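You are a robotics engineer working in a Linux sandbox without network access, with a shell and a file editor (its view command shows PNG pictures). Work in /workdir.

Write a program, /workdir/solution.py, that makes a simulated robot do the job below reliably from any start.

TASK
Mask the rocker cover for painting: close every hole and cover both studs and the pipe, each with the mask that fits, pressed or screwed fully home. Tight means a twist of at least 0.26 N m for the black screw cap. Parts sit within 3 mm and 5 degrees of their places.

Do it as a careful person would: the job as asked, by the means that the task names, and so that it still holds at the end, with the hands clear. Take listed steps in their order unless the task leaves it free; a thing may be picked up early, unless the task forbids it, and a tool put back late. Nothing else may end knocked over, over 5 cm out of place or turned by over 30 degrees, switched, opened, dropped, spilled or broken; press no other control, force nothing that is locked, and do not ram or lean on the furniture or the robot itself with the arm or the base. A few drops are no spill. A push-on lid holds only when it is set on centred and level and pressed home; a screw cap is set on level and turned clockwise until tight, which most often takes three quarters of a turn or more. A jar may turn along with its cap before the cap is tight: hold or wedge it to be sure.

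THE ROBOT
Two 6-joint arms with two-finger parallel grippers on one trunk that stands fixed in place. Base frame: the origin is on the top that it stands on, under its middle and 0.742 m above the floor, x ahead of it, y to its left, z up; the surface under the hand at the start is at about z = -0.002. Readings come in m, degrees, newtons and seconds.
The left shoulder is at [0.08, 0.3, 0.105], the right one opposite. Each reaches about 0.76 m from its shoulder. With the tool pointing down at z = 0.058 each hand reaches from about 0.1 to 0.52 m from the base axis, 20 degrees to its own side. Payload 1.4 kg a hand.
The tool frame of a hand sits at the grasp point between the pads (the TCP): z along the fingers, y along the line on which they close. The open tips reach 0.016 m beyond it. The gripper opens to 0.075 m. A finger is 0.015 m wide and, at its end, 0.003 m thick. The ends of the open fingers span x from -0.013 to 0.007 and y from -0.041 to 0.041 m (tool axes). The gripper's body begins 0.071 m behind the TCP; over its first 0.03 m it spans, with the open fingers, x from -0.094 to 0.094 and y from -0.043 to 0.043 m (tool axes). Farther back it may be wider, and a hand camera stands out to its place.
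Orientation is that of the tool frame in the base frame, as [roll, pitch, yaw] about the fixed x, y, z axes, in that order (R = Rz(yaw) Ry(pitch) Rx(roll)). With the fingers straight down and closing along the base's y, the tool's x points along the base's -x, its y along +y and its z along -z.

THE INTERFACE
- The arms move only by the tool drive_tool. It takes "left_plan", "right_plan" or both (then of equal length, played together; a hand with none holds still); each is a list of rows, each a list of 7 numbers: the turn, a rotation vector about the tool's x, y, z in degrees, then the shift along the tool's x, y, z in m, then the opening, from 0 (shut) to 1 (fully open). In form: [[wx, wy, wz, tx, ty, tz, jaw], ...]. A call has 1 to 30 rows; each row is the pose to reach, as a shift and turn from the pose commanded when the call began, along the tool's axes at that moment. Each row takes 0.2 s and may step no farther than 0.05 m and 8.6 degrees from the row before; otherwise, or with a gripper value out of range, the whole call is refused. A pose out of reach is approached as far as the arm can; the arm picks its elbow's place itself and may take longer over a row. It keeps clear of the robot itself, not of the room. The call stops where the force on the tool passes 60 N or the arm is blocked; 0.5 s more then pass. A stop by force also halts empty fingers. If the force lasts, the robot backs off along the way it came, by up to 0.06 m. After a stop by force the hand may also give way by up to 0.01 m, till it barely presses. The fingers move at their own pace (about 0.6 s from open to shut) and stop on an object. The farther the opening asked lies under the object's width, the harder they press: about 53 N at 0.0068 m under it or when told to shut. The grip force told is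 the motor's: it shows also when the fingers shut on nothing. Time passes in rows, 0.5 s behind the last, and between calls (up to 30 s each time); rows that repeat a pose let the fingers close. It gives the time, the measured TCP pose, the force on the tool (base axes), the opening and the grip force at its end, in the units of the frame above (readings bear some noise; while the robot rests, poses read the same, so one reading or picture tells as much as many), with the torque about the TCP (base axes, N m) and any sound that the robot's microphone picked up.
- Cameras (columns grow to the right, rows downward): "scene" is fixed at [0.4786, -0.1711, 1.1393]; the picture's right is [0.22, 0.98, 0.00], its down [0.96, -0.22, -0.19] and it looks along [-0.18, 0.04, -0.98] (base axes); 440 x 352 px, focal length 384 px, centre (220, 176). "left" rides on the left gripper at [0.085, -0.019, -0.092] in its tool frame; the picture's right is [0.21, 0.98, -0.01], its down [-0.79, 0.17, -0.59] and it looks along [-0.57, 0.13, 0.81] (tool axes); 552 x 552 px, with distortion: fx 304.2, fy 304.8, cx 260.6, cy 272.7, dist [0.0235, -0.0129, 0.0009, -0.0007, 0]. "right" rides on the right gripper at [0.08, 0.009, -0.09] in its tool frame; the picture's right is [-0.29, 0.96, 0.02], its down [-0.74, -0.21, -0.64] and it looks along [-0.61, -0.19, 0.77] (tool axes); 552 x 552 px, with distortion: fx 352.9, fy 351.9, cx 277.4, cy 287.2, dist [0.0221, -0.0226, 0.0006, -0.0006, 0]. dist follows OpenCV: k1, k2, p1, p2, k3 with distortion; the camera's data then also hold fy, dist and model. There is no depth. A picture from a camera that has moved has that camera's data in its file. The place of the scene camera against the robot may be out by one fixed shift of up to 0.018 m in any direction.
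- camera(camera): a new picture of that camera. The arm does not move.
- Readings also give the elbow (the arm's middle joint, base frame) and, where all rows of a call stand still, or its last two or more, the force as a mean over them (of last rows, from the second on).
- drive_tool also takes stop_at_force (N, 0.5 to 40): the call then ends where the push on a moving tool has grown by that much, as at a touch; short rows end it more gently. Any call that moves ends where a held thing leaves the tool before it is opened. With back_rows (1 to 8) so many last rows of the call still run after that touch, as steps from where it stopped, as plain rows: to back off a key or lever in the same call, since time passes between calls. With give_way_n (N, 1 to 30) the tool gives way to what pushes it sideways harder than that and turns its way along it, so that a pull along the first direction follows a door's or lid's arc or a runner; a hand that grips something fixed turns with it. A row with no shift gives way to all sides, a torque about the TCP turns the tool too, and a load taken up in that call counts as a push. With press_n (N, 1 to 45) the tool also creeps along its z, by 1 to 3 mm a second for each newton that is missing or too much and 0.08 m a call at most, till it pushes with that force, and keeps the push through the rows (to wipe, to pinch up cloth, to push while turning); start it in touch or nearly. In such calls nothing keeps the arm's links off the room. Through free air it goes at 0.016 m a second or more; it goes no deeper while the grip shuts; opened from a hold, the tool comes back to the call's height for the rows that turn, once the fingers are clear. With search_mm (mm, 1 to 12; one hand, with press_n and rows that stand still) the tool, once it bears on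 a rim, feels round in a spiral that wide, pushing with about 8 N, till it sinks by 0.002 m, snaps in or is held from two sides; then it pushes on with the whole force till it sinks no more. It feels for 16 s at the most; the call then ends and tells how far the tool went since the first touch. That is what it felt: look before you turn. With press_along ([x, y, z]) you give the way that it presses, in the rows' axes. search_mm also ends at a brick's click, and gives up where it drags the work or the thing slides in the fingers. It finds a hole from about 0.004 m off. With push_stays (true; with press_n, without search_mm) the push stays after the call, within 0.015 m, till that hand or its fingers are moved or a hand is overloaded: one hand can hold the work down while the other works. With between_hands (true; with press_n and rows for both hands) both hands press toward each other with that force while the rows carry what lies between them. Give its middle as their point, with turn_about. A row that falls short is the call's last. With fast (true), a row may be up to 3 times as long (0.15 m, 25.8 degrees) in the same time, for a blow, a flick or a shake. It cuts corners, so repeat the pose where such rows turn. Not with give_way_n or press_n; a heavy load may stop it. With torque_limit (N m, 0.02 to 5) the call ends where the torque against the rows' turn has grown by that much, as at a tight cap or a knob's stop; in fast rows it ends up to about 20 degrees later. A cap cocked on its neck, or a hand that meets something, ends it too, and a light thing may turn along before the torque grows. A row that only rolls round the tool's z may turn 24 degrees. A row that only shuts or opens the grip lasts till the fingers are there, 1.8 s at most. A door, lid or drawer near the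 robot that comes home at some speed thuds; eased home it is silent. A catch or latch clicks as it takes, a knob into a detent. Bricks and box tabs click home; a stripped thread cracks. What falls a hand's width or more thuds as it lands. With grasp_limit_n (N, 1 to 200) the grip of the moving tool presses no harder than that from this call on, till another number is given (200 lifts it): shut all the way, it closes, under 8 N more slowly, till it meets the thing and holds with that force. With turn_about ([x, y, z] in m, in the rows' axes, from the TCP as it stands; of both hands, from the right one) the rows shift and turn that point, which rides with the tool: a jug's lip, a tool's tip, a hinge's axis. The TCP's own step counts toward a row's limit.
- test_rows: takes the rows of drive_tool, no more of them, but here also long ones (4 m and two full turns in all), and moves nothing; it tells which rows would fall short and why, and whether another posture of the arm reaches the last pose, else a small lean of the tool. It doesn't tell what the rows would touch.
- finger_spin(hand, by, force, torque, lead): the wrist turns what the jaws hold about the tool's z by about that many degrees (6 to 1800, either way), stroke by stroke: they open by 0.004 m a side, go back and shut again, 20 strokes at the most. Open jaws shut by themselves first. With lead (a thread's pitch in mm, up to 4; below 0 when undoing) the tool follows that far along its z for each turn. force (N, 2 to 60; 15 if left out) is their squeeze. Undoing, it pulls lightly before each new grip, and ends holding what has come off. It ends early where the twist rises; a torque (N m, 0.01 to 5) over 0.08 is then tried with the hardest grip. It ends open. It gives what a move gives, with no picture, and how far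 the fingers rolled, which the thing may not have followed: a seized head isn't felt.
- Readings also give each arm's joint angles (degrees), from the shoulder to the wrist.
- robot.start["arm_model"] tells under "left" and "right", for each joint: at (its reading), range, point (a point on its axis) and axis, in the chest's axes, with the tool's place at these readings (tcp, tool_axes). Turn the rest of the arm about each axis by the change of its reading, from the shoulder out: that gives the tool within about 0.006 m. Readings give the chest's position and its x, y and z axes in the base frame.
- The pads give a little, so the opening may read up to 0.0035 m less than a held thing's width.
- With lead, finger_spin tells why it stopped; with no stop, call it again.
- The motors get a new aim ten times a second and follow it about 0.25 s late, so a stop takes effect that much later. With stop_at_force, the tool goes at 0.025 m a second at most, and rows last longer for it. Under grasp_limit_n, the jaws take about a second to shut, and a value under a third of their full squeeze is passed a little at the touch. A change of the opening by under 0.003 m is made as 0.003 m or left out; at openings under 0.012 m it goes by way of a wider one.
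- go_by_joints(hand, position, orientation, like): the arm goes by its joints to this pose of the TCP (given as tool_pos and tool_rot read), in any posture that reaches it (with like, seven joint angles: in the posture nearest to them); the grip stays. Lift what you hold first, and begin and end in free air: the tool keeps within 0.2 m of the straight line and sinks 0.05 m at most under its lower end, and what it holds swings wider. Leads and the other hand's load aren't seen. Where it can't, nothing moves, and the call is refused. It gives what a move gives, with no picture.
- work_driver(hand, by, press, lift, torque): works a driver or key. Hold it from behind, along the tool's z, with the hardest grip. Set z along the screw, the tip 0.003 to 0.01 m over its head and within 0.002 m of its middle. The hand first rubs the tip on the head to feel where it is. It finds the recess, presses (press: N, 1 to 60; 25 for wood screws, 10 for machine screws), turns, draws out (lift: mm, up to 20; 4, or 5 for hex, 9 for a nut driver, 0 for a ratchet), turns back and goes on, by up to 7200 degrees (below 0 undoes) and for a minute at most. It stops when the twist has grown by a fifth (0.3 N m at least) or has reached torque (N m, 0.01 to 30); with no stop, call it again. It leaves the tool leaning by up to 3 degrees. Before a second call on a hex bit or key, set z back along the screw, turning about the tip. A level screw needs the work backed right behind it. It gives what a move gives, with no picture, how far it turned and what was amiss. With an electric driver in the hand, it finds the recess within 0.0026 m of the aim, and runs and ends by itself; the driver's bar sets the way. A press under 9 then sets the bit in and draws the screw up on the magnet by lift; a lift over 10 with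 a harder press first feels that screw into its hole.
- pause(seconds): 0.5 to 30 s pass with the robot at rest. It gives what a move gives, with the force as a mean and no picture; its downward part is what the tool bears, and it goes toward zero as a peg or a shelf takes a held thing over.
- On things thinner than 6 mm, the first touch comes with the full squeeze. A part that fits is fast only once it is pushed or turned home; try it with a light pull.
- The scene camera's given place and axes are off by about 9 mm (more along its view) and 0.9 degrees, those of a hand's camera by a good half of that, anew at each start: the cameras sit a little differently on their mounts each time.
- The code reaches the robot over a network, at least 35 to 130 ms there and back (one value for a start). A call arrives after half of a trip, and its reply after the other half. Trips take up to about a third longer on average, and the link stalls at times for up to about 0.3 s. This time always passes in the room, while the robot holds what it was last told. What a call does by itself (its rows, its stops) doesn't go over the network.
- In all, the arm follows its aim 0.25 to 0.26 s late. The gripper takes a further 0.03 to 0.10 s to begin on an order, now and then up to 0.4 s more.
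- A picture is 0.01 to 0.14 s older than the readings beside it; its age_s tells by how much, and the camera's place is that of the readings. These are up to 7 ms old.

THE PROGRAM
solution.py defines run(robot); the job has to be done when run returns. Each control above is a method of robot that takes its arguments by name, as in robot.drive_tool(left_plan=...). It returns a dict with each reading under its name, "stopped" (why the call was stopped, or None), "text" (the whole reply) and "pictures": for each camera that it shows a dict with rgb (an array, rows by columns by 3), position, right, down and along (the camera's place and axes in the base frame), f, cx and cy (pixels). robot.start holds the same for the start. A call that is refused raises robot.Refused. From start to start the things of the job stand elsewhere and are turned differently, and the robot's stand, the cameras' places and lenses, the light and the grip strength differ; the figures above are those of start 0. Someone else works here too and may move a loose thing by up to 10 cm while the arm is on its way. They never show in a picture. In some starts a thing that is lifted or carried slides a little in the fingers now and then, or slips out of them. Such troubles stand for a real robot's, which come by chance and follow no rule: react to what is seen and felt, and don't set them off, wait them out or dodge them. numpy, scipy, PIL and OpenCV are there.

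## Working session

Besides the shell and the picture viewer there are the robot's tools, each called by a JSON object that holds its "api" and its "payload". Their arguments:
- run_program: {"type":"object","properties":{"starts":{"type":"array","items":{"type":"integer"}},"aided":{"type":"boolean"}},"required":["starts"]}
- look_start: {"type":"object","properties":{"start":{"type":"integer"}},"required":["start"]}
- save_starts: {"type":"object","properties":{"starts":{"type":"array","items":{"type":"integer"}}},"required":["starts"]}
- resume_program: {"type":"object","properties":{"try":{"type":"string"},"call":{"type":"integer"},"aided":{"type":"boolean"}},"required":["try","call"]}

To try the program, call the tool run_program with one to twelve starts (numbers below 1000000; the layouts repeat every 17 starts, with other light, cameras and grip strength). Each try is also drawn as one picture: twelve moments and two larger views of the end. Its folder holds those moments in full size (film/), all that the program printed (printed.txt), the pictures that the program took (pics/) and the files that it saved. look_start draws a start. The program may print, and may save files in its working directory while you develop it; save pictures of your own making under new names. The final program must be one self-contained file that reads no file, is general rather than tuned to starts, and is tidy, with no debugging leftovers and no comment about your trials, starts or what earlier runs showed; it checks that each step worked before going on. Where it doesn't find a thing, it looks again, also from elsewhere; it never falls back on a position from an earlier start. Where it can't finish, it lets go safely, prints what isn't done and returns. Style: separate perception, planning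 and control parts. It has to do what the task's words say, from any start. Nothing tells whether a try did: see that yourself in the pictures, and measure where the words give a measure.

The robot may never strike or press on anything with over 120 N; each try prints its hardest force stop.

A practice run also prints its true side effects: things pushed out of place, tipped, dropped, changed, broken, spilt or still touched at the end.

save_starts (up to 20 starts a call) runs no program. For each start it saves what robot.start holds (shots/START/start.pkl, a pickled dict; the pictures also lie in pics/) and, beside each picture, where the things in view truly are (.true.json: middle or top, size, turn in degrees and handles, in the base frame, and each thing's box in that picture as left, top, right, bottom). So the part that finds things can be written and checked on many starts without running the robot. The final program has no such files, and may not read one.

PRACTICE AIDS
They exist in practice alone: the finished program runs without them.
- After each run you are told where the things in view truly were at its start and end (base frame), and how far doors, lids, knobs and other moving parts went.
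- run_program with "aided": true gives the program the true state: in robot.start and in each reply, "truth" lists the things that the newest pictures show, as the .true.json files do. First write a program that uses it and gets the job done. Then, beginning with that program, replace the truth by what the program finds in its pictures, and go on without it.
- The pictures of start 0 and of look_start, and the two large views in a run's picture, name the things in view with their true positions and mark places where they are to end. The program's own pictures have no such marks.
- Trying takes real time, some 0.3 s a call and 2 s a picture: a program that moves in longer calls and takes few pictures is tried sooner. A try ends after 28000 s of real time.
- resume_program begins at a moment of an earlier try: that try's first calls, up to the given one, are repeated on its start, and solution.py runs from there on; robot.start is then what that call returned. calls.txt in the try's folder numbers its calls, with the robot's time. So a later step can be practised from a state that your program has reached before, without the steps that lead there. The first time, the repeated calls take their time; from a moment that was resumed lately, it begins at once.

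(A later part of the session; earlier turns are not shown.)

```bash
cd /workdir && cat src/35_grasps.py src/40_control.py
```

```text
FINGER_GAP = 7 * MM
APPROACH = 35 * MM
HOVER = 14 * MM
PRESS_FORCE = 48.0
SIDEWAYS = 52 * DEG
PITCHES = np.arange(-40, 101, 10) * DEG
YAWS = np.arange(0, 360, 10) * DEG


@dataclass
class Grasps:
    """Ways to grip a mask, with the tool's poses in the mask's frame. An index gives some or one."""
    pose: np.ndarray
    width: np.ndarray
    spin: np.ndarray
    pitch: np.ndarray
    part: np.ndarray
    opening: np.ndarray
    cost: np.ndarray

    def __getitem__(self, index):
        return Grasps(*(values[index] for values in vars(self).values()))

    def priced(self, cost):
        """Those that stay possible with this further cost, cheapest first."""
        total = self.cost + cost
        return replace(self, cost=total)[np.argsort(total)[:np.isfinite(total).sum()]]


def all_grasps(kind):
    rows, pad = [], shift(*-PAD_MIDDLE)
    for hold in kind.holds:
        for (spin, width), pitch in itertools.product(hold.widths, PITCHES):
            pose = shift(*hold.middle) @ turn("z", spin) @ turn("y", np.pi * (hold.part == TOP) - pitch) @ pad
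            cost = 1.5 * pitch ** 2 if hold.part == TOP else 0.5 * (pitch - 80 * DEG) ** 2
            rows.append((pose, width, spin, pitch, hold.part, width + 2 * FINGER_GAP, cost + (width > hold.widths[0][1])))
    for spin, side in itertools.product(YAWS, (-1, 1)):
        pose = shift(*kind.middle + kind.tip) @ turn("z", spin) @ turn("x", side * np.pi / 2) @ pad
        rows.append((pose, kind.height, spin, 0.0, ENDS, kind.height + 2 * FINGER_GAP, 0.0))
    return Grasps(*map(np.array, zip(*rows)))


def posture_cost(q):
    """Low for postures with room in all joints and the tool near upright; infinite if out of reach."""
    room = joint_room(q)
    cost = 0.8 * np.exp(-np.maximum(room, 0) / (6 * DEG)) + 2 * (1 + np.cos(q[..., 1:4].sum(-1)) * np.cos(q[..., 4])) + 0.04 * q[..., 5] ** 2
    return np.where(room > JOINT_MARGIN, cost, np.inf)


def crowding_cost(gaps, least):
    return np.where(gaps > least, 2.5 * np.exp(-np.maximum(gaps, least) / (3 * MM)), np.inf)


def approach_cost(space, tools, starts, openings, least=0.5 * MM, limit=400):
    """Cost of moving straight from the starts to these tool poses; infinite where it can't be done."""
    q = space.model.joints(np.array([tools, starts]))
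    cost = posture_cost(q).mean(0) + np.nan_to_num(space.bar_cost(q[1]))
    cost[np.argsort(cost)[limit:]] = np.inf
    openings = np.broadcast_to(openings, cost.shape)
    for opening in np.unique(openings):
        gaps = np.full(len(cost), 1.0)
        for share in (0.0, 0.3, 1.0):
            live = np.isfinite(cost) & (openings == opening) & (gaps > least)
            gaps[live] = np.minimum(gaps[live], space.clearance((q[0] + share * (q[1] - q[0]))[live], opening))
        cost += crowding_cost(gaps, least)
    return cost


def pick_grasps(space, kind, pose):
    """The grasps by which this arm can take a resting mask."""
    grasps = all_grasps(kind)
    grasps = grasps[(pose @ grasps.pose)[:, 2, 2] < -0.6]
    tools = pose @ grasps.pose
    wide, narrow = (approach_cost(space, tools, tools @ shift(z=-APPROACH), grasps.opening - less) for less in (0, FINGER_GAP))
    is_tight = narrow + 2.5 < wide
    return replace(grasps, opening=grasps.opening - FINGER_GAP * is_tight).priced(np.minimum(wide, narrow + 2.5))


def press_aim(q, point, force, sideways=(0, 0), twist=0.0):
    """Commanded angles at which the soft joints stay in posture q while a point of the tool presses down."""
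    return q + np.r_[sideways, -force, 0, 0, twist] @ jacobian(q, point) / JOINT_STIFFNESS


def press_limit(q, point):
    """The hardest push that the arm can give in this posture."""
    forces = np.arange(PRESS_FORCE + 1)
    aims = q + np.outer(forces, press_aim(q, point, 1.0) - q)
    return np.max(forces[(joint_room(aims) > 0) & (np.abs(aims - q).max(1) < 27 * DEG)], initial=0)


def seating(space, seat, held, opening, near=None):
    """Cost and home pose of the best way to seat a mask that sits at `held` in the tool frame."""
    homes = seat.home @ turn("z", YAWS[:1] if seat.kind.is_keyed and opening else YAWS)
    tools = homes @ inverse(held)
    q = space.model.joints(tools)
    cost = approach_cost(space, tools, shift(z=seat.kind.depth + HOVER) @ tools, opening, limit=20)
    for index in np.flatnonzero(np.isfinite(cost)):
        cost[index] += 0.12 * (PRESS_FORCE - press_limit(q[index], held[:3, 3]))
        cost[index] += 0.0 if near is None else 0.3 * norm(q[index] - near)
    return cost.min(), homes[cost.argmin()] if np.isfinite(cost.min()) else None


def seating_costs(space, seat, grasps):
    """Cost of seating a mask with each of these grasps."""
    costs = {}
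    keys = list(zip(grasps.part, grasps.pitch, grasps.spin * (not seat.kind.is_round)))
    for index, key in enumerate(keys):
        if key[0] == TOP and key[1] < SIDEWAYS and key not in costs:
            costs[key] = seating(space, seat, inverse(grasps.pose[index]), grasps.width[index] + 2 * FINGER_GAP)[0]
    return np.array([costs.get(key, np.inf) for key in keys])


def pressing(space, seat, near):
    """Cost, tool pose and touching point of the best way to press a mask home with shut fingers."""
    options = []
    for pitch in PITCHES[PITCHES < SIDEWAYS]:
        touch = np.array([np.interp(pitch, [-0.01, 0.01], FINGER_SECTIONS[0, 2:0:-1]), 0, FINGER_SECTIONS[0, 0]])
        held = shift(*touch) @ turn("y", pitch - np.pi) @ shift(z=-seat.kind.height)
        cost, home = seating(space, seat, held, 0.0, near)
        if home is not None:
            options.append((cost + pitch ** 2, shift(*0.7 * seat.home[:3, :3] @ seat.kind.tip) @ home @ inverse(held), touch))
    return min(options, key=lambda option: option[0], default=(np.inf, None, None))


def screwing(space, seat):
    """Tool pose at which to grip a screw cap, and how far to turn it so that it can be gripped again."""
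    grasps = all_grasps(seat.kind)
    grasps = grasps[(grasps.part == TOP) & (np.abs(grasps.pitch) < 25 * DEG) & (grasps.width == grasps.width.min())]
    tools = seat.home @ turn("z", -YAWS) @ grasps.pose[:, None]
    flat = tools.reshape(-1, 4, 4)
    free = np.isfinite(approach_cost(space, flat, shift(z=12 * MM) @ flat, grasps.opening[0])).reshape(len(tools), -1)
    runs = np.cumprod([np.roll(free, -step, 1) for step in range(len(YAWS))], 0).sum(0) - 1
    strokes = [max((step for step in range(run + 1) if runs[:, step].max() >= 3), default=0) for run in runs[:, 0]]
    best = np.argmax(np.minimum(strokes, 6) - 10 * np.abs(grasps.pitch) - 10 * np.equal(strokes, 0))
    return tools[best, 0], YAWS[strokes[best]], free.mean()


def handover(giver, taker, held, width, grasps, random):
    """Pose in the air at which one arm can pass a mask to the other, and the grasp to take it by."""
    givers_hand = moved_balls(inverse(held), hand_balls(width + FINGER_GAP, giver.model.mount()[:3, 3]))
    takers_hand = hand_balls(grasps.opening.min(), taker.model.mount()[:3, 3])
    grasps = grasps.priced(2 * crowding_cost(ball_gaps(moved_balls(grasps.pose, takers_hand), givers_hand) - 2 * MM, 0.0))[:80]
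    count = 1500
    places = random.uniform([0.2, -0.12, 0.1], [0.4, 0.12, 0.17], (count, 3))
    outward = np.arctan2(*(places - giver.model.base()[:3, 3]).T[1::-1])
    swing, lean, roll = random.uniform([-50, 10, -115], [50, 80, 115], (count, 3)).T * DEG
    tools = shift(*places.T) @ turn("z", outward) @ turn("y", np.pi - lean) @ turn("x", swing) @ turn("z", roll)
    giving = approach_cost(giver, tools, tools @ shift(z=-APPROACH), width + 2 * FINGER_GAP, 20 * MM, count) + 8 * places[:, 2]
    poses, giving = (tools @ held)[np.isfinite(giving)], giving[np.isfinite(giving)]
    tools = poses[:, None] @ grasps.pose
    ends, starts = (taker.model.joints(tools @ shift(z=-back)) for back in (0, APPROACH))
    cost = giving[:, None] + grasps.cost + np.maximum(posture_cost(ends), posture_cost(starts)) + np.nan_to_num(taker.bar_cost(starts))
    for i, j in zip(*np.unravel_index(np.argsort(cost, axis=None)[:min(60, np.isfinite(cost).sum())], cost.shape)):
        beside = replace(taker, other=giver.balls(giver.model.joints(poses[i] @ inverse(held)), width))
        if beside.clearance(starts[i, j][None], grasps.opening[j]) > 10 * MM:
            return poses[i], grasps[j]
    raise Setback("no way to hand it over")


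def grip_of(kind, held):
    """The part by which the fingers hold a mask, and the angle from its axis to theirs."""
    if abs(held[1, 2]) > 0.7:
        return ENDS, 0.0
    is_high = apply(inverse(held), PAD_MIDDLE[None])[0, 2] > kind.height / 2
    return TOP if is_high else FOOT, np.arctan2(-held[0, 2], -held[2, 2])


class Planner:
    """Chooses a mask's way to its seat: straight, from hand to hand, or by way of a better place."""

    HANDOVER_COST, RELAY_COST = 3.0, 14.0

    def __init__(self, cell):
        self.cell, self.bench = cell, cell.bench

    def seat_bias(self, arm, seat):
        """Each arm leaves to the other the seats that lie on the other's side."""
        return 8 * INWARD[arm.hand] * (seat.point[1] - self.bench.cover[1, 3]) + seat.failures

    def finishing_costs(self, arm, kind, grasps, without=()):
        costs = [seating_costs(self.cell.space(arm, (seat, *without), alone=True), seat, grasps) + self.seat_bias(arm, seat)
                 for seat in self.bench.open_seats(kind, without)]
        return np.min([np.full(len(grasps.cost), np.inf), *costs], 0)

    def taking_grasps(self, arm, kind, part=TOP, without=()):
        grasps = all_grasps(kind)
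        grasps = grasps[grasps.part == part]
        return grasps.priced(self.finishing_costs(arm, kind, grasps, without) if part == TOP else 0.0)

    def pick(self, kind, pose, without=()):
        """Cost, arm and grasp of the best way to take a mask at this pose."""
        options, passing = [], {}

        def passing_cost(taker):
            if taker not in passing:
                passing[taker] = np.min(self.taking_grasps(taker, kind, TOP, without).cost, initial=np.inf)
            return self.HANDOVER_COST + passing[taker]

        for arm in self.cell.arms:
            grasps = pick_grasps(self.cell.space(arm, without, alone=True), kind, pose)
            if len(grasps.cost):
                further = self.finishing_costs(arm, kind, grasps, without)
                sideways = (grasps.part == TOP) & (grasps.pitch > SIDEWAYS)
                for is_passed, taker in ((grasps.part == FOOT, self.cell.other(arm)), (sideways, arm)):
                    if is_passed.any():
                        further[is_passed] = passing_cost(taker)
                grasp = grasps.priced(np.minimum(further, self.RELAY_COST))[0]
                options.append((grasp.cost, arm, grasp))
        return min(options, key=lambda option: option[0], default=(np.inf, None, None))

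    def seat(self, arm):
        """Seat and home pose for the mask that the arm holds; the pose is None if it reaches none."""
        options = [(*seating(self.cell.space(arm, (seat,), alone=True), seat, arm.held, arm.width + 2 * FINGER_GAP, arm.q), seat)
                   for seat in self.bench.open_seats(arm.load)]
        _, home, seat = min(options, key=lambda option: option[0] + self.seat_bias(arm, option[2]), default=(0, None, None))
        return seat, home

    def resting_place(self, arm, count=4000):
        """Tool pose at which to set the held mask down, upright or lying, so that it can be taken well."""
        kind, space, random = arm.load, self.cell.space(arm, alone=True), self.cell.random
        pitch = grip_of(kind, arm.held)[1]
        attitude = turn("y", np.pi - (pitch if abs(pitch) < SIDEWAYS else np.clip(pitch - np.sign(pitch) * np.pi / 2, -1, 1)))
        hand = moved_balls(attitude, space.hand(arm.width))
        height = max(-apply(attitude @ arm.held, kind.points)[:, 2].min(), 2 * MM - (hand[:, 2] - hand[:, 3]).min())
        spots = random.uniform([0.03, -0.6, 0.0], [0.55, 0.6, 0.0], (count, 3))
        spots = spots[block_distances(space.blocks, spots)[0].min(1) > kind.radius + 18 * MM]
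        tools = shift(*(spots + height * UP).T) @ turn("z", random.uniform(0, 2 * np.pi, len(spots))) @ attitude
        cost = approach_cost(space, tools, shift(z=APPROACH) @ tools, arm.width + 2 * FINGER_GAP, limit=count)
        tools, cost = tools[np.isfinite(cost)], cost[np.isfinite(cost)]
        if not len(tools):
            raise Setback("no place to set it down")
        handy = [np.argsort(cost + 25 * np.abs(norm((tools - each.model.base())[:, :2, 3]) - 0.3))[:3] for each in self.cell.arms]
        return tools[min(np.concatenate(handy), key=lambda index: cost[index] + min(self.pick(kind, tools[index] @ arm.held)[0], 50))]


# ======================================================================================
# Control
# ======================================================================================

class Stopped(Setback):
    """The robot ended a move early."""


class Arm:
    """Drives one arm. It keeps count of the commanded joint angles, since the soft joints
    rest short of them, and learns by how much they do so in each direction."""

    ROW_SHIFT, ROW_TURN, ROWS_PER_CALL = 45 * MM, 8 * DEG, 21
    SETTLING_ROWS = 3

    def __init__(self, robot, readings, hand):
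        self.robot, self.readings, self.hand = robot, readings, hand
        self.root = ARM_ROOTS[hand]
        self.model = ArmModel(self.root, inverse(self.read_pose) @ reported_pose(self.picture()))
        self.aim, self.jaw = self.q, self.opening
        self.play = np.outer([-1, 1], [0.35, 1.1, 0.8, 0.6, 0.8, 0.75]) * DEG
        self.correction = np.eye(4)
        self.load = self.held = self.width = None
        self.heard, self.team, self.barred = "", [self], []

    # Readings

    def reading(self, name):
        return np.array(self.readings[f"{self.hand}_{name}"], float)

    @property
    def read_pose(self):
        rotation = Rotation.from_euler("xyz", self.reading("tool_rot"), degrees=True)
        return to_pose(np.r_[self.reading("tool_pos"), rotation.as_rotvec()])

    @property
    def q(self):
        return solve_joints(inverse(self.root) @ self.read_pose)

    @property
    def opening(self):
        return float(self.reading("opening"))

    @property
    def tool(self):
        """The tool's true pose, as far as it is known."""
        return self.model.tool(self.q, self.aim - self.q) @ self.correction

    def joints(self, tool):
        return self.model.joints(tool @ inverse(self.correction), self.aim - self.q)

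    def picture(self):
        return self.robot.camera(camera=self.hand)["pictures"][self.hand]

    # Moves

    def plan(self, aims):
        """Rows for these commanded angles, as drive_tool takes them."""
        twists = to_twist(inverse(forward(self.aim)) @ forward(np.array(aims)))
        rows = np.c_[twists[:, 3:] / DEG, twists[:, :3], np.full(len(aims), min(self.jaw / FULL_OPENING, 1.0))]
        return {f"{self.hand}_plan": rows.tolist()}

    def steps(self, aims, pace):
        """Commanded angles, one for each row, that lead through these postures."""
        rows = [self.aim]
        for aim in aims:
            if not np.isfinite(aim).all():
                raise Setback("out of reach")
            aim = np.clip(aim, JOINT_LOW, JOINT_HIGH)
            poses = forward(np.linspace(rows[-1], aim, 21))
            twists = to_twist(inverse(poses[:-1]) @ poses[1:]) * 20 / pace
            count = max(norm(twists[:, :3]).max() / self.ROW_SHIFT, norm(twists[:, 3:]).max() / self.ROW_TURN)
            rows += list(np.linspace(rows[-1], aim, int(count) + 2)[1:])
        return rows[1:]

    def can_travel(self, postures):
        """Whether the robot's own guard lets the arm through these postures."""
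        rows = self.steps(self.led_through(postures), 1.0)
        rows = rows[::-1][::1 + len(rows) // 30][::-1]
        text = self.robot.test_rows(**self.plan(rows))["text"]
        if "would meet" in text: trace("test", text[text.index("(") + 1:][:75])  # DEV
        return "would meet" not in text

    def command(self, aims, pace=1.0, rest=SETTLING_ROWS, **options):
        """Send the commanded angles through these postures."""
        rows = self.steps(aims, pace)
        rows += ([self.aim] + rows)[-1:] * rest
        for batch in np.array_split(rows, 1 + (len(rows) - 1) // self.ROWS_PER_CALL):
            reply = self.note(self.robot.drive_tool(**self.plan(batch), **options))
            self.aim = batch[-1]
            if reply["stopped"] or "out of reach" in reply["text"]:
                trace("stopped", reply["stopped"], [line for line in reply["text"].split("\n") if "reach" in line])  # DEV
                if "left the tool" in (reply["stopped"] or ""):
                    self.load = None
                for arm in self.team:
                    arm.regain_aim()
                raise Stopped(reply["stopped"] or "the arm fell short")

    def note(self, reply):
        self.readings.update(reply)
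        self.heard += str(reply.get("heard") or "")
        return reply

    def regain_aim(self):
        """After a stop the commanded pose is unknown: command the present one anew."""
        self.aim = self.q
        try:
            self.note(self.robot.go_by_joints(
                hand=self.hand, position=self.reading("tool_pos").tolist(),
                orientation=self.reading("tool_rot").tolist(), like=self.reading("joint angles").tolist()))
        except self.robot.Refused as refusal:
            print(f"The {self.hand} arm keeps its aim: {refusal}")

    def led(self, goal):
        """Commanded angles that bring the joints to `goal` in spite of their play."""
        change = goal - self.q
        return np.where(np.abs(change) < 0.04 * DEG, self.aim, goal + np.where(change > 0, self.play[1], self.play[0]))

    def led_through(self, postures):
        if len(postures) == 1:
            return [self.led(postures[0])]
        return postures + np.where(postures[-1] > postures[-2], self.play[1], self.play[0])

    def travel(self, postures, pace=1.0):
        """Go through postures in free air and come to rest in the last."""
        before = ([self.q] + list(postures))[-2]
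        self.command(self.led_through(postures), pace)
        if np.abs(self.aim - self.q).max() > 4 * DEG:
            trace("lag", (self.aim - self.q) / DEG, self.reading("contact_force"))  # DEV
            self.regain_aim()
            return
        moved = np.outer([-1, 1], self.q - before) > 0.15 * DEG
        self.play = np.where(moved, 0.6 * self.play + 0.4 * np.clip(self.aim - self.q, -2.5 * DEG, 2.5 * DEG), self.play)

    def reach(self, tool, tolerance=np.inf, pace=0.5):
        """Move to a near pose, and again while the tool is farther from it than the tolerance."""
        for _ in range(3):
            self.travel([self.joints(tool)], pace)
            if norm((self.tool - tool)[:3, 3]) < tolerance:
                break

    def place_of(self, point):
        return apply(self.tool, point[None])[0]

    def trim(self, point, target, axis, tolerance):
        """Bring a point of the tool onto a line by the two light wrist joints."""
        across = np.linalg.svd(axis[None])[2][1:]
        for attempt in range(8):
            miss = across @ (target - self.place_of(point))
            if norm(miss) < tolerance * (1 + attempt / 8):
                return
            change = np.zeros(6)
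            change[3:5] = np.linalg.lstsq(across @ jacobian(self.q, point)[:3, 3:5], miss, rcond=0.1)[0]
            lead = np.clip(np.sign(change) * (self.aim - self.q), 0.45 * DEG, 1.2 * DEG)
            aim = self.q + np.clip(0.9 * change, -4 * DEG, 4 * DEG) + np.sign(change) * lead
            self.command([np.where(np.abs(change) > 2.2 * tolerance, aim, self.aim)], rest=1)

    def lower(self, point, level):
        """Move a point of the tool down to a level or until it is held up.

        Only the shoulder turns, so that the other joints stick and the aim sideways is kept."""
        for step in range(5):
            before, aim = self.q, self.aim.copy()
            angle = (level - self.place_of(point)[2]) / jacobian(before, point)[2, 1]
            if angle < 0.3 * DEG:
                return
            aim[1] = max(aim[1], before[1] + self.play[1, 1]) + np.clip(angle, 0.7 * DEG, (1.1 if step else 1.6) * DEG)
            self.command([aim], 0.15, rest=1)
            if step and self.q[1] - before[1] < 0.45 * DEG:
                return

    def raised(self, tool, height):
        """A pose above this one, as upright as the arm's reach allows."""
        axis = np.cross(unit(tool[:3, 3] - self.model.base()[:3, 3]), UP)
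        for lean in np.array([0, 3, 6, 10, 15, 25]) * DEG:
            goal = shift(z=height) @ turned_about(tool, tool[:3, 3], axis * lean)
            if joint_room(self.joints(goal)) > 0.5 * DEG:
                return goal
        return shift(z=height) @ tool

    def rise(self, height):
        self.reach(self.raised(self.tool, height))

    def relax(self):
        """Take the strain out of the joints."""
        self.command([self.q], 0.5, rest=1)

    def set_jaw(self, opening, **options):
        self.jaw = opening
        self.command([], rest=5, **options)

    def release(self):
        self.load = None
        self.set_jaw(self.width + 2 * FINGER_GAP, grasp_limit_n=200)
```

```bash
cd /workdir && cat src/50_task.py
```

```text
class Cell:
    """Both arms and the cameras: moves clear of what is known, and looks that add to it."""

    def __init__(self, robot):
        self.robot, self.random = robot, np.random.default_rng(0)
        readings = dict(robot.start)
        self.arms = [Arm(robot, readings, hand) for hand in HANDS]
        for arm in self.arms:
            arm.team = self.arms
        self.calibration = self.bench = self.scene_pose = None
        self.rough_blocks = [block(shift(0.33), 0.14, 0.48, 0.08), block(shift(0.3), 0.45, 0.85, 0.05)]
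        self.greys = {}

    def other(self, arm):
        return self.arms[arm is self.arms[0]]

    # Moving

    def space(self, arm, without=(), alone=False):
        blocks = self.bench.blocks(without) if self.bench else self.rough_blocks + stand_blocks(ARM_ROOTS.values())
        load = np.zeros((0, 4)) if arm.load is None or alone else moved_balls(arm.held, arm.load.balls)
        other = self.other(arm)
        return Space(arm.model, blocks, [] if alone else self.space(other, alone=True).balls(other.q, other.opening), load, arm.barred)

    def go(self, arm, q, *onward):
        """Travel to a posture from which the arm can go onward; the other arm makes way if it must."""
        opening, other = max(arm.jaw, arm.opening), self.other(arm)
        space = self.space(arm)
        if other.load is None and ball_gaps(space.balls(np.linspace(arm.q, q, 12)[3:], opening), space.other).min() < 80 * MM:
            self.park(other)
        self.travel(arm, q, *onward)

    def travel(self, arm, q, *onward):
        arm.correction = np.eye(4)
        for route in itertools.islice(self.space(arm).routes(arm.q, q, max(arm.jaw, arm.opening), self.random), 8):
            if arm.can_travel([*route, *onward]):
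                return arm.travel(route)
        arm.barred.append(q)
        raise Barred("no free way")

    def approach(self, arm, start, tool, opening=None):
        """Travel to the start of a short move to a tool pose. Empty fingers open as wide as there is room."""
        q = arm.model.joints(np.array([start, tool]))
        if not np.isfinite(q).all():
            raise Setback("out of reach")
        if opening is not None:
            wider = [each for each in (40 * MM, 55 * MM) if self.space(arm).clearance(q[:1], each) > 5 * MM]
            arm.jaw = max([opening, *wider])
        self.go(arm, *q)

    def park(self, arm, outward=20):
        q = np.array([-outward * INWARD[arm.hand], -20, 88, 70, 0, 0]) * DEG
        if np.abs(q - arm.q).max() > 5 * DEG:
            self.travel(arm, q)

    def go_viewing(self, arm, point, distances=(0.16, 0.26), elevations=(38, 65), without=()):
        """Travel to the nearest posture that shows a point."""
        other = self.other(arm)
        space = self.space(arm, without, alone=other.load is None)
        for stretch in (0.0, 0.1, 0.3):
            q = viewpoints(space, point, max(arm.jaw, arm.opening), self.random, np.add(distances, [0, stretch]),
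                           np.minimum(np.add(elevations, [0, 100 * stretch]), 88))
            eyes = (arm.model.tool(q) @ arm.model.mount())[:, :3, 3]
            cost = np.abs(q - arm.q) @ [1, 1, 1, 0.5, 0.5, 0.5] + 10 * norm(eyes - point) + space.bar_cost(q)
            cost += np.where(self.space(arm, alone=True).clearance(q, arm.jaw) > 15 * MM, 0, np.inf)
            if np.isfinite(cost).any():
                return self.go(arm, q[cost.argmin()])
        raise Setback("no place to look from")

    def get_clear(self, arm):
        """Draw a hand back from whatever it is near, and note if it has lost its load."""
        if arm.load and arm.opening < 0.3 * arm.width:
            arm.load = None
        if arm.load is None and arm.jaw < arm.opening - 2 * MM:
            arm.set_jaw(arm.opening + 2 * FINGER_GAP, grasp_limit_n=200)
        space = self.space(arm)
        if ball_gaps(space.balls(arm.q, arm.opening), space.other) < 15 * MM:
            arm.reach(arm.tool @ shift(z=-25 * MM))
        elif space.clearance(arm.q[None], arm.opening) < 8 * MM:
            arm.rise(APPROACH)
        if arm.load is None and arm.jaw == 0:
            arm.set_jaw(40 * MM, grasp_limit_n=200)
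            self.look(arm)

    # Looking

    def hide_arm(self, view, arm, border):
        solids = [apply(arm.tool, solid) for solid in gripper_solids(arm.opening)]
        if norm(view.eye - (arm.tool @ arm.model.mount())[:3, 3]) > 0.03:
            ball = lathe((550, -850), (1000, 0), (550, 850), count=8)
            solids += [centre[:3] + ball * centre[3] for centre in self.space(arm, alone=True).balls(arm.q, arm.opening)[-15:]]
        view.hide([solid for solid in solids if (apply(inverse(view.pose), solid)[:, 2] > 0.01).all()], border)

    def sight_cover(self, view, rims):
        """Lines of sight to the cover's holes in a view whose pose is only roughly known."""
        for pose, pairing in match_pattern(view, rims, COVER_HOLES * self.calibration.scale, 12 * MM, 0.25):
            misfit = to_twist(inverse(self.calibration.cover) @ pose)
            if np.sum(pairing >= 0) >= 3 and norm(misfit[:2]) < 0.1 and abs(misfit[5]) < 15 * DEG:
                sights = sight_holes(view, rims, self.calibration.holes, pairing, pose_spread(20, 4 if view.eye[2] < 0.6 else 0.9))
                return sights if np.isfinite(sights[:, 0]).sum() >= 4 else None
        return None

    def take_in(self, camera, view, rims):
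        grey = self.bench.cover_grey(view)
        if grey is not None:
            self.greys.setdefault(camera, []).append(grey[:2])
            view.grey[2] = grey[2]
        view.grey[:2] = np.median(self.greys.get(camera, [view.grey[:2]]), 0)
        if all(arm.load is None for arm in self.arms):
            self.bench.note_boards(view, rims)
            self.bench.note_masks(view)
        return view

    def look(self, arm, past_other_hand=False):
        """A picture from a hand. The cover's open holes in it tell where the hand truly is."""
        view, calibration = View(arm.picture()), self.calibration
        view.pose = arm.tool @ arm.model.mount()
        for each in [arm] if past_other_hand else self.arms:
            self.hide_arm(view, each, 3)
        rims, holes = find_rims(view), calibration.holes
        if len(rims):
            centres, suits = rims_on_levels(view, rims, holes)
            misses = np.where(suits, norm(centres - holes[:, :3]), np.inf)
            sights = sight_holes(view, rims, holes, np.where(misses.min(0) < 7 * MM, misses.argmin(0), -1), pose_spread(1.2, 0.25))
            if np.isfinite(sights).any():
                calibration.add_view(arm.hand, arm.q, arm.aim - arm.q, view, sights)
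                calibration.fit_arm(arm.hand)
                arm.correction = inverse(arm.model.tool(arm.q, arm.aim - arm.q)) @ view.pose @ inverse(arm.model.mount())
                view.slack = 0.3 * MM
        return self.take_in(arm.hand, view, rims)

    def look_over_scene(self):
        view = View(self.robot.camera(camera="scene")["pictures"]["scene"])
        if self.scene_pose is None and self.sight_cover(view, find_rims(view)) is not None:
            self.scene_pose = view.pose
        if self.scene_pose is not None:
            view.pose = self.scene_pose
        for arm in self.arms:
            self.hide_arm(view, arm, 3)
        return self.take_in("scene", view, find_rims(view))

    def look_from_above(self, outward):
        for arm in self.arms:
            self.park(arm, outward)
        self.look_over_scene()

    def look_around(self, point):
        arm = min(self.arms, key=lambda arm: abs(norm((point - arm.model.base()[:3, 3])[:2]) - 0.3))
        arm.jaw = FULL_OPENING
        self.go_viewing(arm, point + 0.09 * UP, (0.16, 0.26), (60, 88))
        self.look(arm)

    def look_at_boards(self):
        """The boards stand beyond the cover's ends."""
        for side in (-1, 1):
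            point = self.bench.on_cover(340 * side)[:3, 3]
            places = [pose[:3, 3] for pose, _ in self.bench.boards if norm(pose[:3, 3] - point) < 0.25]
            self.look_around((places + [point])[0])

    def searches(self):
        """Looks, as a method and its argument, that go over the whole bench."""
        spots = np.array(list(itertools.product((0.05, 0.25, 0.47), np.linspace(-0.6, 0.6, 7), [0.0])))
        spots = spots[block_distances(self.bench.stand[2:], spots)[0].min(1) > 0.03]
        spots = spots[np.argsort(norm(spots - self.bench.cover[:3, 3]))]
        for outward in (80, 20, 130):
            yield self.look_from_above, outward
        for spot in spots:
            yield self.look_around, spot

    # Getting to know the place

    def find_cover(self):
        def views():
            for outward in (80, 20, 130):
                for arm in self.arms:
                    self.park(arm, outward)
                yield View(self.robot.camera(camera="scene")["pictures"]["scene"])
            for side, arm in itertools.product((0.1, 0.25, 0.0, 0.18, 0.35), self.arms):
                self.go_viewing(arm, np.array([0.33, -side * INWARD[arm.hand], 0.1]), (0.27, 0.35), (50, 85))
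                yield View(arm.picture())

        for view in views():
            for pose, pairing in match_pattern(view, find_rims(view), COVER_HOLES, 9 * MM, 0.2)[:1]:
                if np.sum(pairing >= 0) >= 5 and pairing[4:8].max() >= 0:
                    return pose
        raise Setback("the rocker cover is not to be seen")

    def calibrate(self):
        """Look at the cover from many postures to learn the arms' errors and the size of the things."""
        cover = self.find_cover()
        self.rough_blocks[0] = block(cover, 0.21, 0.1, 0.08)
        calibration = self.calibration = Calibration({arm.hand: arm.model for arm in self.arms}, cover, 1.0)
        taken = []
        for arm in self.arms:
            arm.jaw, views = FULL_OPENING, []
            middle = cover[:3, 3] + [0, -0.02 * INWARD[arm.hand], 0.09]
            for count in (11, 5, 5, 5):
                if len(calibration.records[arm.hand]) < 9:
                    postures = viewpoints(self.space(arm), middle, arm.jaw, self.random, (0.17, 0.3), (35, 85), 35 * MM)
                    for q in varied_tour(postures, arm.q, count):
                        with contextlib.suppress(Setback):
                            self.go(arm, q)
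                        views.append(View(arm.picture()))
                        sights = self.sight_cover(views[-1], find_rims(views[-1]))
                        if sights is not None:
                            calibration.add_view(arm.hand, arm.q, arm.aim - arm.q, views[-1], sights)
                            taken.append((arm, arm.q, views[-1]))
            tips = (FINGER_APEX + [0, arm.opening / 2, 0]) * [[1, -1, 1], [1, 1, 1]]
            lines = apply(inverse(arm.model.mount()), np.stack([tips, tips - 0.02 * UP], 1))
            pixels = find_fingertips(views, views[0].to_pixels(lines))
            if pixels is not None:
                calibration.fingertips[arm.hand] = tips, views[0].to_local(pixels)[:, :2]
            self.park(arm, 80)
        calibration.fit_all()
        self.bench = Bench(cover, calibration.scale, [arm.model.base() for arm in self.arms])
        self.look_over_scene()
        for arm, q, view in taken:
            view.pose = arm.model.tool(q) @ arm.model.mount()
            view.hide([apply(arm.model.tool(q), solid) for solid in gripper_solids(arm.opening)], 6)
            self.hide_arm(view, self.other(arm), 3)
            self.take_in(arm.hand, view, find_rims(view))
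```

```bash
cd /workdir && cat src/55_job.py
```

```text
class Handler:
    """Picks masks up, passes them from hand to hand and sets them down."""

    CAP_GRIP = 8.0

    def __init__(self, cell, planner):
        self.cell, self.bench, self.planner = cell, cell.bench, planner

    def examine(self, arm, mask):
        """Fit the mask's pose to a new picture and to the last one of it; returns the overlap."""
        overlap = self.bench.refit(mask, self.cell.look(arm))
        if overlap < 0.45:
            mask.oddness += 2
            raise Setback("there is no such mask where it seemed to be")
        if not self.bench.open_seats(mask.kind, self.bench.masks):
            raise Setback("it is not needed")
        return overlap

    def measure_held(self, arm, is_pushed=False):
        """Find anew how the mask sits in the fingers."""
        if arm.opening < 0.3 * arm.width:
            raise Setback("it has slipped out of the fingers")
        view = self.cell.look(arm, past_other_hand=True)
        view.slack = 0.05 * MM
        arm.held = inverse(arm.tool) @ fit_held(arm.load, view, arm.tool, arm.held, arm.opening, is_pushed).pose

    def close_on(self, arm, kind, pose, grasp):
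        """From in front of a mask, move the fingers round it and grip."""
        tool = pose @ grasp.pose
        pad = apply(tool, PAD_MIDDLE[None])[0]
        arm.jaw = grasp.opening
        arm.reach(tool @ shift(z=-18 * MM))
        arm.trim(PAD_MIDDLE, pad, tool[:3, 2], 2 * MM)
        arm.reach(tool, 2 * MM)
        arm.trim(PAD_MIDDLE, pad, tool[:3, 2], 1 * MM)
        held = inverse(arm.tool) @ pose
        miss = apply(inverse(arm.tool), pad[None])[0] - PAD_MIDDLE
        arm.set_jaw(0.0, grasp_limit_n=200 if kind.plug else self.CAP_GRIP)
        trace("grip", miss / MM, grasp.width / MM, arm.opening / MM, arm.reading("gripper_force"))  # DEV
        if not (max(grasp.width - 5 * MM, 3.5 * MM) if kind.plug else 0.4 * grasp.width) < arm.opening < grasp.width + 2 * MM:
            arm.set_jaw(max(grasp.opening, arm.opening + FINGER_GAP), grasp_limit_n=200)
            arm.reach(tool @ shift(z=-APPROACH))
            raise Setback("the fingers did not close on it as planned")
        arm.load, arm.held, arm.width = kind, shift(y=-miss[1]) @ held, grasp.width

    def pick(self, mask):
        cell = self.cell
        arm = min(cell.arms, key=lambda arm: abs(norm((mask.point - arm.model.base()[:3, 3])[:2]) - 0.25))
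        arm.jaw, mask.patches = FULL_OPENING, []
        cell.go_viewing(arm, mask.point, without=(mask,))
        self.examine(arm, mask)
        for _ in range(4):
            planned = mask.pose
            cost, arm, grasp = self.planner.pick(mask.kind, planned, (mask,))
            if arm is None:
                raise Setback("no way to grip it")
            trace("plan", arm.hand, cost, grasp.part, grasp.opening / MM, grasp.pitch / DEG, (arm.model.joints(planned @ grasp.pose) / DEG).astype(int))  # DEV
            cell.approach(arm, planned @ grasp.pose @ shift(z=-APPROACH), planned @ grasp.pose, grasp.opening)
            overlap = self.examine(arm, mask)
            pose = nearest_alike(mask.kind, mask.pose, planned)
            change = to_twist(inverse(planned @ grasp.pose) @ pose @ grasp.pose)
            in_reach = joint_room(arm.joints(pose @ grasp.pose @ shift(z=np.array([0, -18 * MM])))).min() > 0.5 * DEG
            if overlap > 0.7 and norm(change[:3]) < 8 * MM and norm(change[3:]) < 8 * DEG and in_reach:
                self.close_on(arm, mask.kind, pose, grasp)
                self.bench.masks.remove(mask)
                arm.rise(45 * MM)
                return
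        raise Setback("its pose stays unclear")

    def hand_over(self, giver, grasps):
        """Pass the held mask to the other hand, which takes it by one of these grasps."""
        cell, kind = self.cell, giver.load
        taker = cell.other(giver)
        pose, grasp = handover(cell.space(giver, alone=True), cell.space(taker, alone=True), giver.held, giver.opening, grasps, cell.random)
        cell.go(giver, giver.model.joints(pose @ inverse(giver.held)))
        taker.jaw = 55 * MM
        cell.approach(taker, pose @ grasp.pose @ shift(z=-APPROACH), pose @ grasp.pose)
        trace("handover", pose[:3, 3] / MM, (giver.q / DEG).astype(int), (taker.q / DEG).astype(int), grasp.pitch / DEG)  # DEV
        self.measure_held(giver)
        expected = giver.tool @ giver.held
        view = cell.look(taker, past_other_hand=True)
        view.slack = 0.05 * MM
        patch = Patch(view, kind, apply(expected, kind.middle[None])[0], 6 * MM)
        shape = held_shape(kind, giver.held, giver.opening)
        fit = fit_pose(shape, [patch], expected, near_to(expected, expected @ shift(*kind.middle), pose_spread(2, 1.5)))
        trace("offered", kind, shape, fit, [patch], (fit.pose - expected)[:3, 3] / MM)  # DEV
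        if fit.overlap < 0.4 or angle_between(fit.pose[:3, 2], pose[:3, 2]) > 15 * DEG:
            raise Setback("it is not offered as planned")
        self.close_on(taker, kind, nearest_alike(kind, fit.pose, pose), grasp)
        giver.release()
        giver.reach(giver.tool @ shift(z=-APPROACH))
        taker.reach(taker.tool @ shift(z=-20 * MM))

    def set_down(self, arm):
        tool, kind = self.planner.resting_place(arm), arm.load
        self.cell.approach(arm, shift(z=APPROACH) @ tool, tool)
        arm.reach(shift(z=6 * MM) @ tool)
        arm.lower(np.zeros(3), tool[2, 3] - 5 * MM)
        self.bench.masks.append(Mask(kind, apply(arm.tool @ arm.held, kind.middle[None])[0], 0.0, 8 * MM, 0.0))
        trace("set down", kind.name, self.bench.masks[-1].point / MM)  # DEV
        arm.relax()
        arm.release()
        arm.rise(APPROACH)


class Fitter:
    """Puts held masks into their seats and makes them fast."""

    # Where to try for the seat, along and across the tool's x; the camera tells the first less well.
    SEARCH = MM * np.array([(0, 0), (0, 0), (1, 0), (-1, 0), (0, 1), (0, -1), (2, 0), (-2, 0),
                            (1.2, 1), (-1.2, -1), (1.2, -1), (-1.2, 1), (3, 0), (-3, 0)])
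    # Pushes as force and sideways wiggle, in newtons.
    STRAIGHT_PUSHES = [(force, 0) for force in (13, 20, 27, 34, 41, PRESS_FORCE, PRESS_FORCE)]
    PLUG_PUSHES = [(6, 3), (12, 4), *STRAIGHT_PUSHES[1:], (20, 7), (27, 9), (34, 9), *STRAIGHT_PUSHES[-3:]]
    CAP_PUSHES = [(4, 2), (4, 2)]
    TIGHT_TORQUE = 0.45

    def __init__(self, cell, planner, handler):
        self.cell, self.planner, self.handler = cell, planner, handler

    def bring_over(self, arm):
        """Carry the mask over a seat, and again if it has slipped on the way."""
        for _ in range(3):
            seat, home = self.planner.seat(arm)
            if home is None:
                break
            before, tool = arm.held, home @ inverse(arm.held)
            self.cell.approach(arm, shift(z=seat.kind.depth + HOVER) @ tool, tool)
            self.handler.measure_held(arm)
            if angle_between(before[:3, 2], arm.held[:3, 2]) < 4 * DEG:
                return seat, home
        raise Setback("it can't be brought over a seat")

    def try_entry(self, arm, seat, home, nudge):
        """Set the mask's end down on its seat; returns how far it sinks in."""
        kind = seat.kind
        tip, tool = apply(arm.held, kind.tip[None])[0], home @ inverse(arm.held)
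        target = apply(seat.mouth, kind.tip[None])[0] + nudge @ unit(tool[:3, :2].T * [1, 1, 0])
        arm.reach(shift(z=kind.depth + 6 * MM) @ tool)
        arm.trim(tip, target, jacobian(arm.q, tip)[:3, 1], 0.5 * MM)
        arm.lower(tip, target[2] - 11 * MM)
        self.handler.measure_held(arm, is_pushed=True)
        trace("entry", seat, arm, nudge / MM)  # DEV
        return self.depth_in(arm, seat)

    @staticmethod
    def depth_in(arm, seat):
        return seat.point[2] - apply(arm.tool @ arm.held, seat.kind.tip[None])[0, 2]

    def insert(self, arm):
        """Feel the held mask into a seat, press it as far as the grip allows and let go."""
        seat, home = self.bring_over(arm)
        kind, axis, has_touched = seat.kind, arm.held[:3, 2], False
        seat.spin += to_twist(inverse(seat.home) @ home)[5]
        seat.failures += 1
        arm.heard = ""
        for nudge in np.r_[[(0, 4 * MM)], self.SEARCH] if kind.is_screwed else self.SEARCH:
            depth = self.try_entry(arm, seat, home, nudge)
            if depth > (2.5 if has_touched else 3.0 if kind.plug and not kind.is_screwed else 6.5) * MM:
                if self.push_in(arm, seat, home):
                    break
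            else:
                self.settle_depth(arm, depth)
                has_touched = True
            arm.rise(max(depth, 0) + 4 * MM)
            if angle_between(axis, arm.held[:3, 2]) > 10 * DEG:
                raise Setback("it has turned in the fingers")
        else:
            raise Setback("it does not find its seat")
        seat.is_taken, seat.seen = True, home
        arm.relax()
        arm.release()
        seat.is_fast = "snap" in arm.heard
        arm.rise(APPROACH)
        self.inspect(arm, seat)

    @staticmethod
    def settle_depth(arm, depth):
        """The mask rests on the rim: that tells how far from the camera it is."""
        sight = (arm.tool @ arm.held @ shift(*arm.load.middle) - arm.tool @ arm.model.mount())[:3, 3]
        arm.held = shift(*(sight * (depth - 0.5 * MM) / min(sight[2], -0.5 * norm(sight))) @ arm.tool[:3, :3]) @ arm.held

    def push_in(self, arm, seat, home):
        """Push a mask on that seems to have entered; returns whether it has."""
        kind = seat.kind
        if kind.is_screwed:
            return True
        tool, tip = home @ inverse(arm.held), apply(arm.held, kind.tip[None])[0]
        self.press(arm, tool, tip, self.PLUG_PUSHES if kind.plug else self.CAP_PUSHES)
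        if "snap" in arm.heard:
            return True
        self.handler.measure_held(arm, is_pushed=True)
        return self.depth_in(arm, seat) > 0.35 * kind.depth

    @staticmethod
    def press(arm, tool, point, pushes):
        """Give these pushes, each with a wiggle that frees caught edges, until the mask snaps home."""
        for force, wiggle in pushes:
            if "snap" in arm.heard:
                break
            q = arm.joints(shift(z=arm.tool[2, 3] - tool[2, 3]) @ tool)
            force = min(force, press_limit(q, point))
            aims = [press_aim(q, point, force, wiggle * way, 0.1 * wiggle * way[0]) for way in circle(1, 4) if wiggle]
            arm.command([*aims, press_aim(q, point, force)], 0.6, rest=1)
            trace("press", force, (arm.tool - tool)[2, 3] / MM, arm.heard)  # DEV
        arm.command([arm.joints(shift(z=arm.tool[2, 3] - tool[2, 3]) @ tool)], 0.6)

    def inspect(self, arm, seat):
        """Look whether a mask sits straight in its seat, and whether it is down."""
        view = self.cell.look(arm)
        fit = fit_seated(seat.kind, view, seat.home)
        seat.seen = fit.pose
        seat.is_fast &= seat.height < 3 * MM
        if fit.overlap < 0.55 or seat.tilt > (12 if seat.is_fast or not seat.kind.plug else 8) * DEG:
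            self.cell.bench.unseat(seat)
            self.cell.bench.note_masks(view)
            raise Setback("it does not sit straight in its seat")

    def make_fast(self, seat):
        arm = self.screw(seat) if seat.kind.is_screwed else self.press_from_above(seat)
        arm.jaw = 50 * MM
        arm.rise(APPROACH)
        self.inspect(arm, seat)

    def press_from_above(self, seat):
        cell = self.cell
        _, tool, touch, arm = min(((*pressing(cell.space(arm, (seat,), alone=True), seat, arm.q), arm) for arm in cell.arms),
                                  key=lambda option: option[0])
        if tool is None:
            raise Setback("no way to press it")
        arm.jaw, arm.heard = 0.0, ""
        cell.approach(arm, shift(z=seat.kind.depth + HOVER) @ tool, tool)
        self.inspect(arm, seat)
        top = apply(tool, touch[None])[0]
        arm.reach(shift(z=seat.height + 6 * MM) @ tool)
        arm.trim(touch, top + seat.height * UP, jacobian(arm.q, touch)[:3, 1], 0.8 * MM)
        arm.lower(touch, top[2] - 4 * MM)
        self.press(arm, shift(*(arm.place_of(touch) - top)[:2]) @ tool, touch, self.STRAIGHT_PUSHES)
        seat.is_fast = "snap" in arm.heard
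        arm.rise(8 * MM)
        return arm

    def screw(self, seat):
        """Turn the cap clockwise, stroke by stroke, until the twist has grown well beyond tight."""
        cell, torques, turned = self.cell, [0.05], 0.0
        arm = max(cell.arms, key=lambda arm: screwing(cell.space(arm, (seat,), alone=True), seat)[2])
        arm.width = seat.kind.holds[0].widths[0][1]
        while not seat.is_fast:
            tool, stroke, _ = screwing(cell.space(arm, (seat,), alone=True), seat)
            if stroke == 0 or turned > 7 * np.pi:
                raise Setback("it can't be turned tight")
            arm.jaw = arm.width + 3 * FINGER_GAP
            cell.approach(arm, arm.raised(tool, 30 * MM), tool)
            self.inspect(arm, seat)
            tool = shift(z=np.clip(seat.height, 0, 7 * MM) + 1 * MM) @ tool
            self.grip_bar(arm, tool)
            turned += self.turn_cap(arm, seat, tool, stroke, torques)
            arm.relax()
            arm.release()
            arm.rise(22 * MM)
        return arm

    def turn_cap(self, arm, seat, tool, stroke, torques):
        """One stroke, in steps that shorten as the twist grows over that of the free cap; returns its angle."""
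        axis, spin = apply(inverse(tool), seat.point[None])[0], seat.spin
        angle, step = 0.0, 3 * DEG
        while angle < stroke and not seat.is_fast:
            angle = min(angle + step, stroke)
            goal = turned_about(shift(z=arm.tool[2, 3] - tool[2, 3]) @ tool, seat.point, -angle * UP)
            arm.command([press_aim(arm.joints(goal), axis, 6.0)], rest=0)
            seat.spin = spin - angle + to_twist(arm.tool @ inverse(goal))[5]
            torque = arm.reading("wrist_torque")[2]
            twist = torque - max(np.median(torques), 0)
            torques.append(min(torque, 0.3))
            trace("screw", angle / DEG, torque, arm.heard) if twist > 0.06 or angle == stroke else 0  # DEV
            seat.is_fast = twist > self.TIGHT_TORQUE
            step = 3 * DEG if twist > 0.1 else min(2 * step, (7.5 if seat.height < 2.5 * MM else 15) * DEG)
        return angle

    @staticmethod
    def grip_bar(arm, tool):
        for lift in (0.0, 3 * MM):
            arm.reach(shift(z=lift) @ tool, 2.5 * MM)
            arm.trim(PAD_MIDDLE, apply(tool, PAD_MIDDLE[None])[0], UP, 1.5 * MM)
            arm.set_jaw(0.0, grasp_limit_n=200)
            if abs(arm.opening - arm.width) < 4 * MM:
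                return
            arm.release()
        raise Setback("the fingers did not close on its bar")


# ======================================================================================
# The job
# ======================================================================================

class Job:
    """Takes the masks one by one, and gets over setbacks by looking again and planning anew."""

    def __init__(self, cell):
        self.cell, self.bench = cell, cell.bench
        self.planner = Planner(cell)
        self.handler = Handler(cell, self.planner)
        self.fitter = Fitter(cell, self.planner, self.handler)

    def attempt(self, name, step, *arguments):
        """Run a step, planning anew where a way is barred. After a setback, bring the hands into free air."""
        for plans_left in reversed(range(10)):
            try:
                step(*arguments)
                return True
            except (Setback, self.cell.robot.Refused) as setback:
                trace("SETBACK", name, setback)  # DEV
                if not (plans_left and isinstance(setback, Barred)):
                    print(f"{name}: {setback}")
                    break
        for arm in self.cell.arms:
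            with contextlib.suppress(Setback, self.cell.robot.Refused):
                self.cell.get_clear(arm)
        return False

    def advance(self, arm):
        """Take the held mask one step on its way."""
        self.handler.measure_held(arm)
        kind, other = arm.load, self.cell.other(arm)
        part, pitch = grip_of(kind, arm.held)
        if part == TOP and abs(pitch) < SIDEWAYS:
            if self.planner.seat(arm)[1] is not None:
                return self.fitter.insert(arm)
        elif part != ENDS and len(self.planner.taking_grasps(arm if part == TOP else other, kind).cost):
            return self.handler.hand_over(arm, self.planner.taking_grasps(other, kind, FOOT if part == TOP else TOP))
        return self.handler.set_down(arm)

    def deliver(self):
        """Empty the hands: into a seat if it can be done, and else onto the bench."""
        steps = [self.advance] * 6 + [self.handler.set_down] * 6 + [Arm.release] * 2
        while steps and any(arm.load for arm in self.cell.arms):
            arm = next(arm for arm in self.cell.arms if arm.load)
            del steps[:1 if self.attempt(arm.load.name, steps[0], arm) else 2]

    def secure(self):
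        """Make fast what has been put in; what will not go home is to be taken out again."""
        for seat in self.bench.seats:
            for _ in range(3 if seat.kind.is_screwed else 2):
                if seat.is_taken and not seat.is_fast:
                    self.attempt(seat.kind.name, self.fitter.make_fast, seat)
            if seat.is_taken and not seat.is_fast and seat.failures < 3:
                self.bench.unseat(seat)

    def next_mask(self, patience):
        colours = {seat.kind.colour for seat in self.bench.seats if not seat.is_taken}
        masks = [mask for mask in self.bench.masks if mask.kind.colour in colours and mask.oddness + 0.5 * mask.failures < patience]
        return min(masks, key=lambda mask: (self.bench.kinds.index(mask.kind), mask.oddness + mask.failures), default=None)

    def work(self):
        """Fit masks until all seats are taken; the longer the search, the less likely ones are tried."""
        searches, patience = self.cell.searches(), LIKELY
        for _ in range(90):
            taken = sum(seat.is_taken for seat in self.bench.seats)
            if taken == len(self.bench.seats):
                return
            mask = self.next_mask(patience)
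            if mask is None:
                search = next(searches, None)
                if search is None:
                    return
                trace("search", search[1])  # DEV
                self.attempt("search", *search)
                patience += 0.1
                continue
            mask.failures += 1
            trace("next", mask.kind.name, mask.point / MM, mask.oddness, mask.failures)  # DEV
            self.attempt(mask.kind.name, self.handler.pick, mask)
            self.deliver()
            self.secure()
            if sum(seat.is_taken for seat in self.bench.seats) > taken:
                searches, patience = self.cell.searches(), LIKELY

    def report(self):
        for seat in self.bench.seats:
            if not seat.is_fast:
                state = "is not fully home" if seat.is_taken else "is not fitted"
                print(f"Not done: the {seat.kind.name} at x = {seat.point[0]:.2f}, y = {seat.point[1]:.2f} {state}.")
        if all(seat.is_fast for seat in self.bench.seats):
            print("All masks are home.")


def run(robot):
    cell = Cell(robot)
    try:
        cell.calibrate()
    except (Setback, robot.Refused) as setback:
        print(f"Not done: no mask is fitted, since {setback}.")
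        return
    job = Job(cell)
    job.attempt("boards", cell.look_at_boards)
    job.work()
    for arm in cell.arms:
        job.attempt("parking", cell.park, arm, 80)
    job.report()
```

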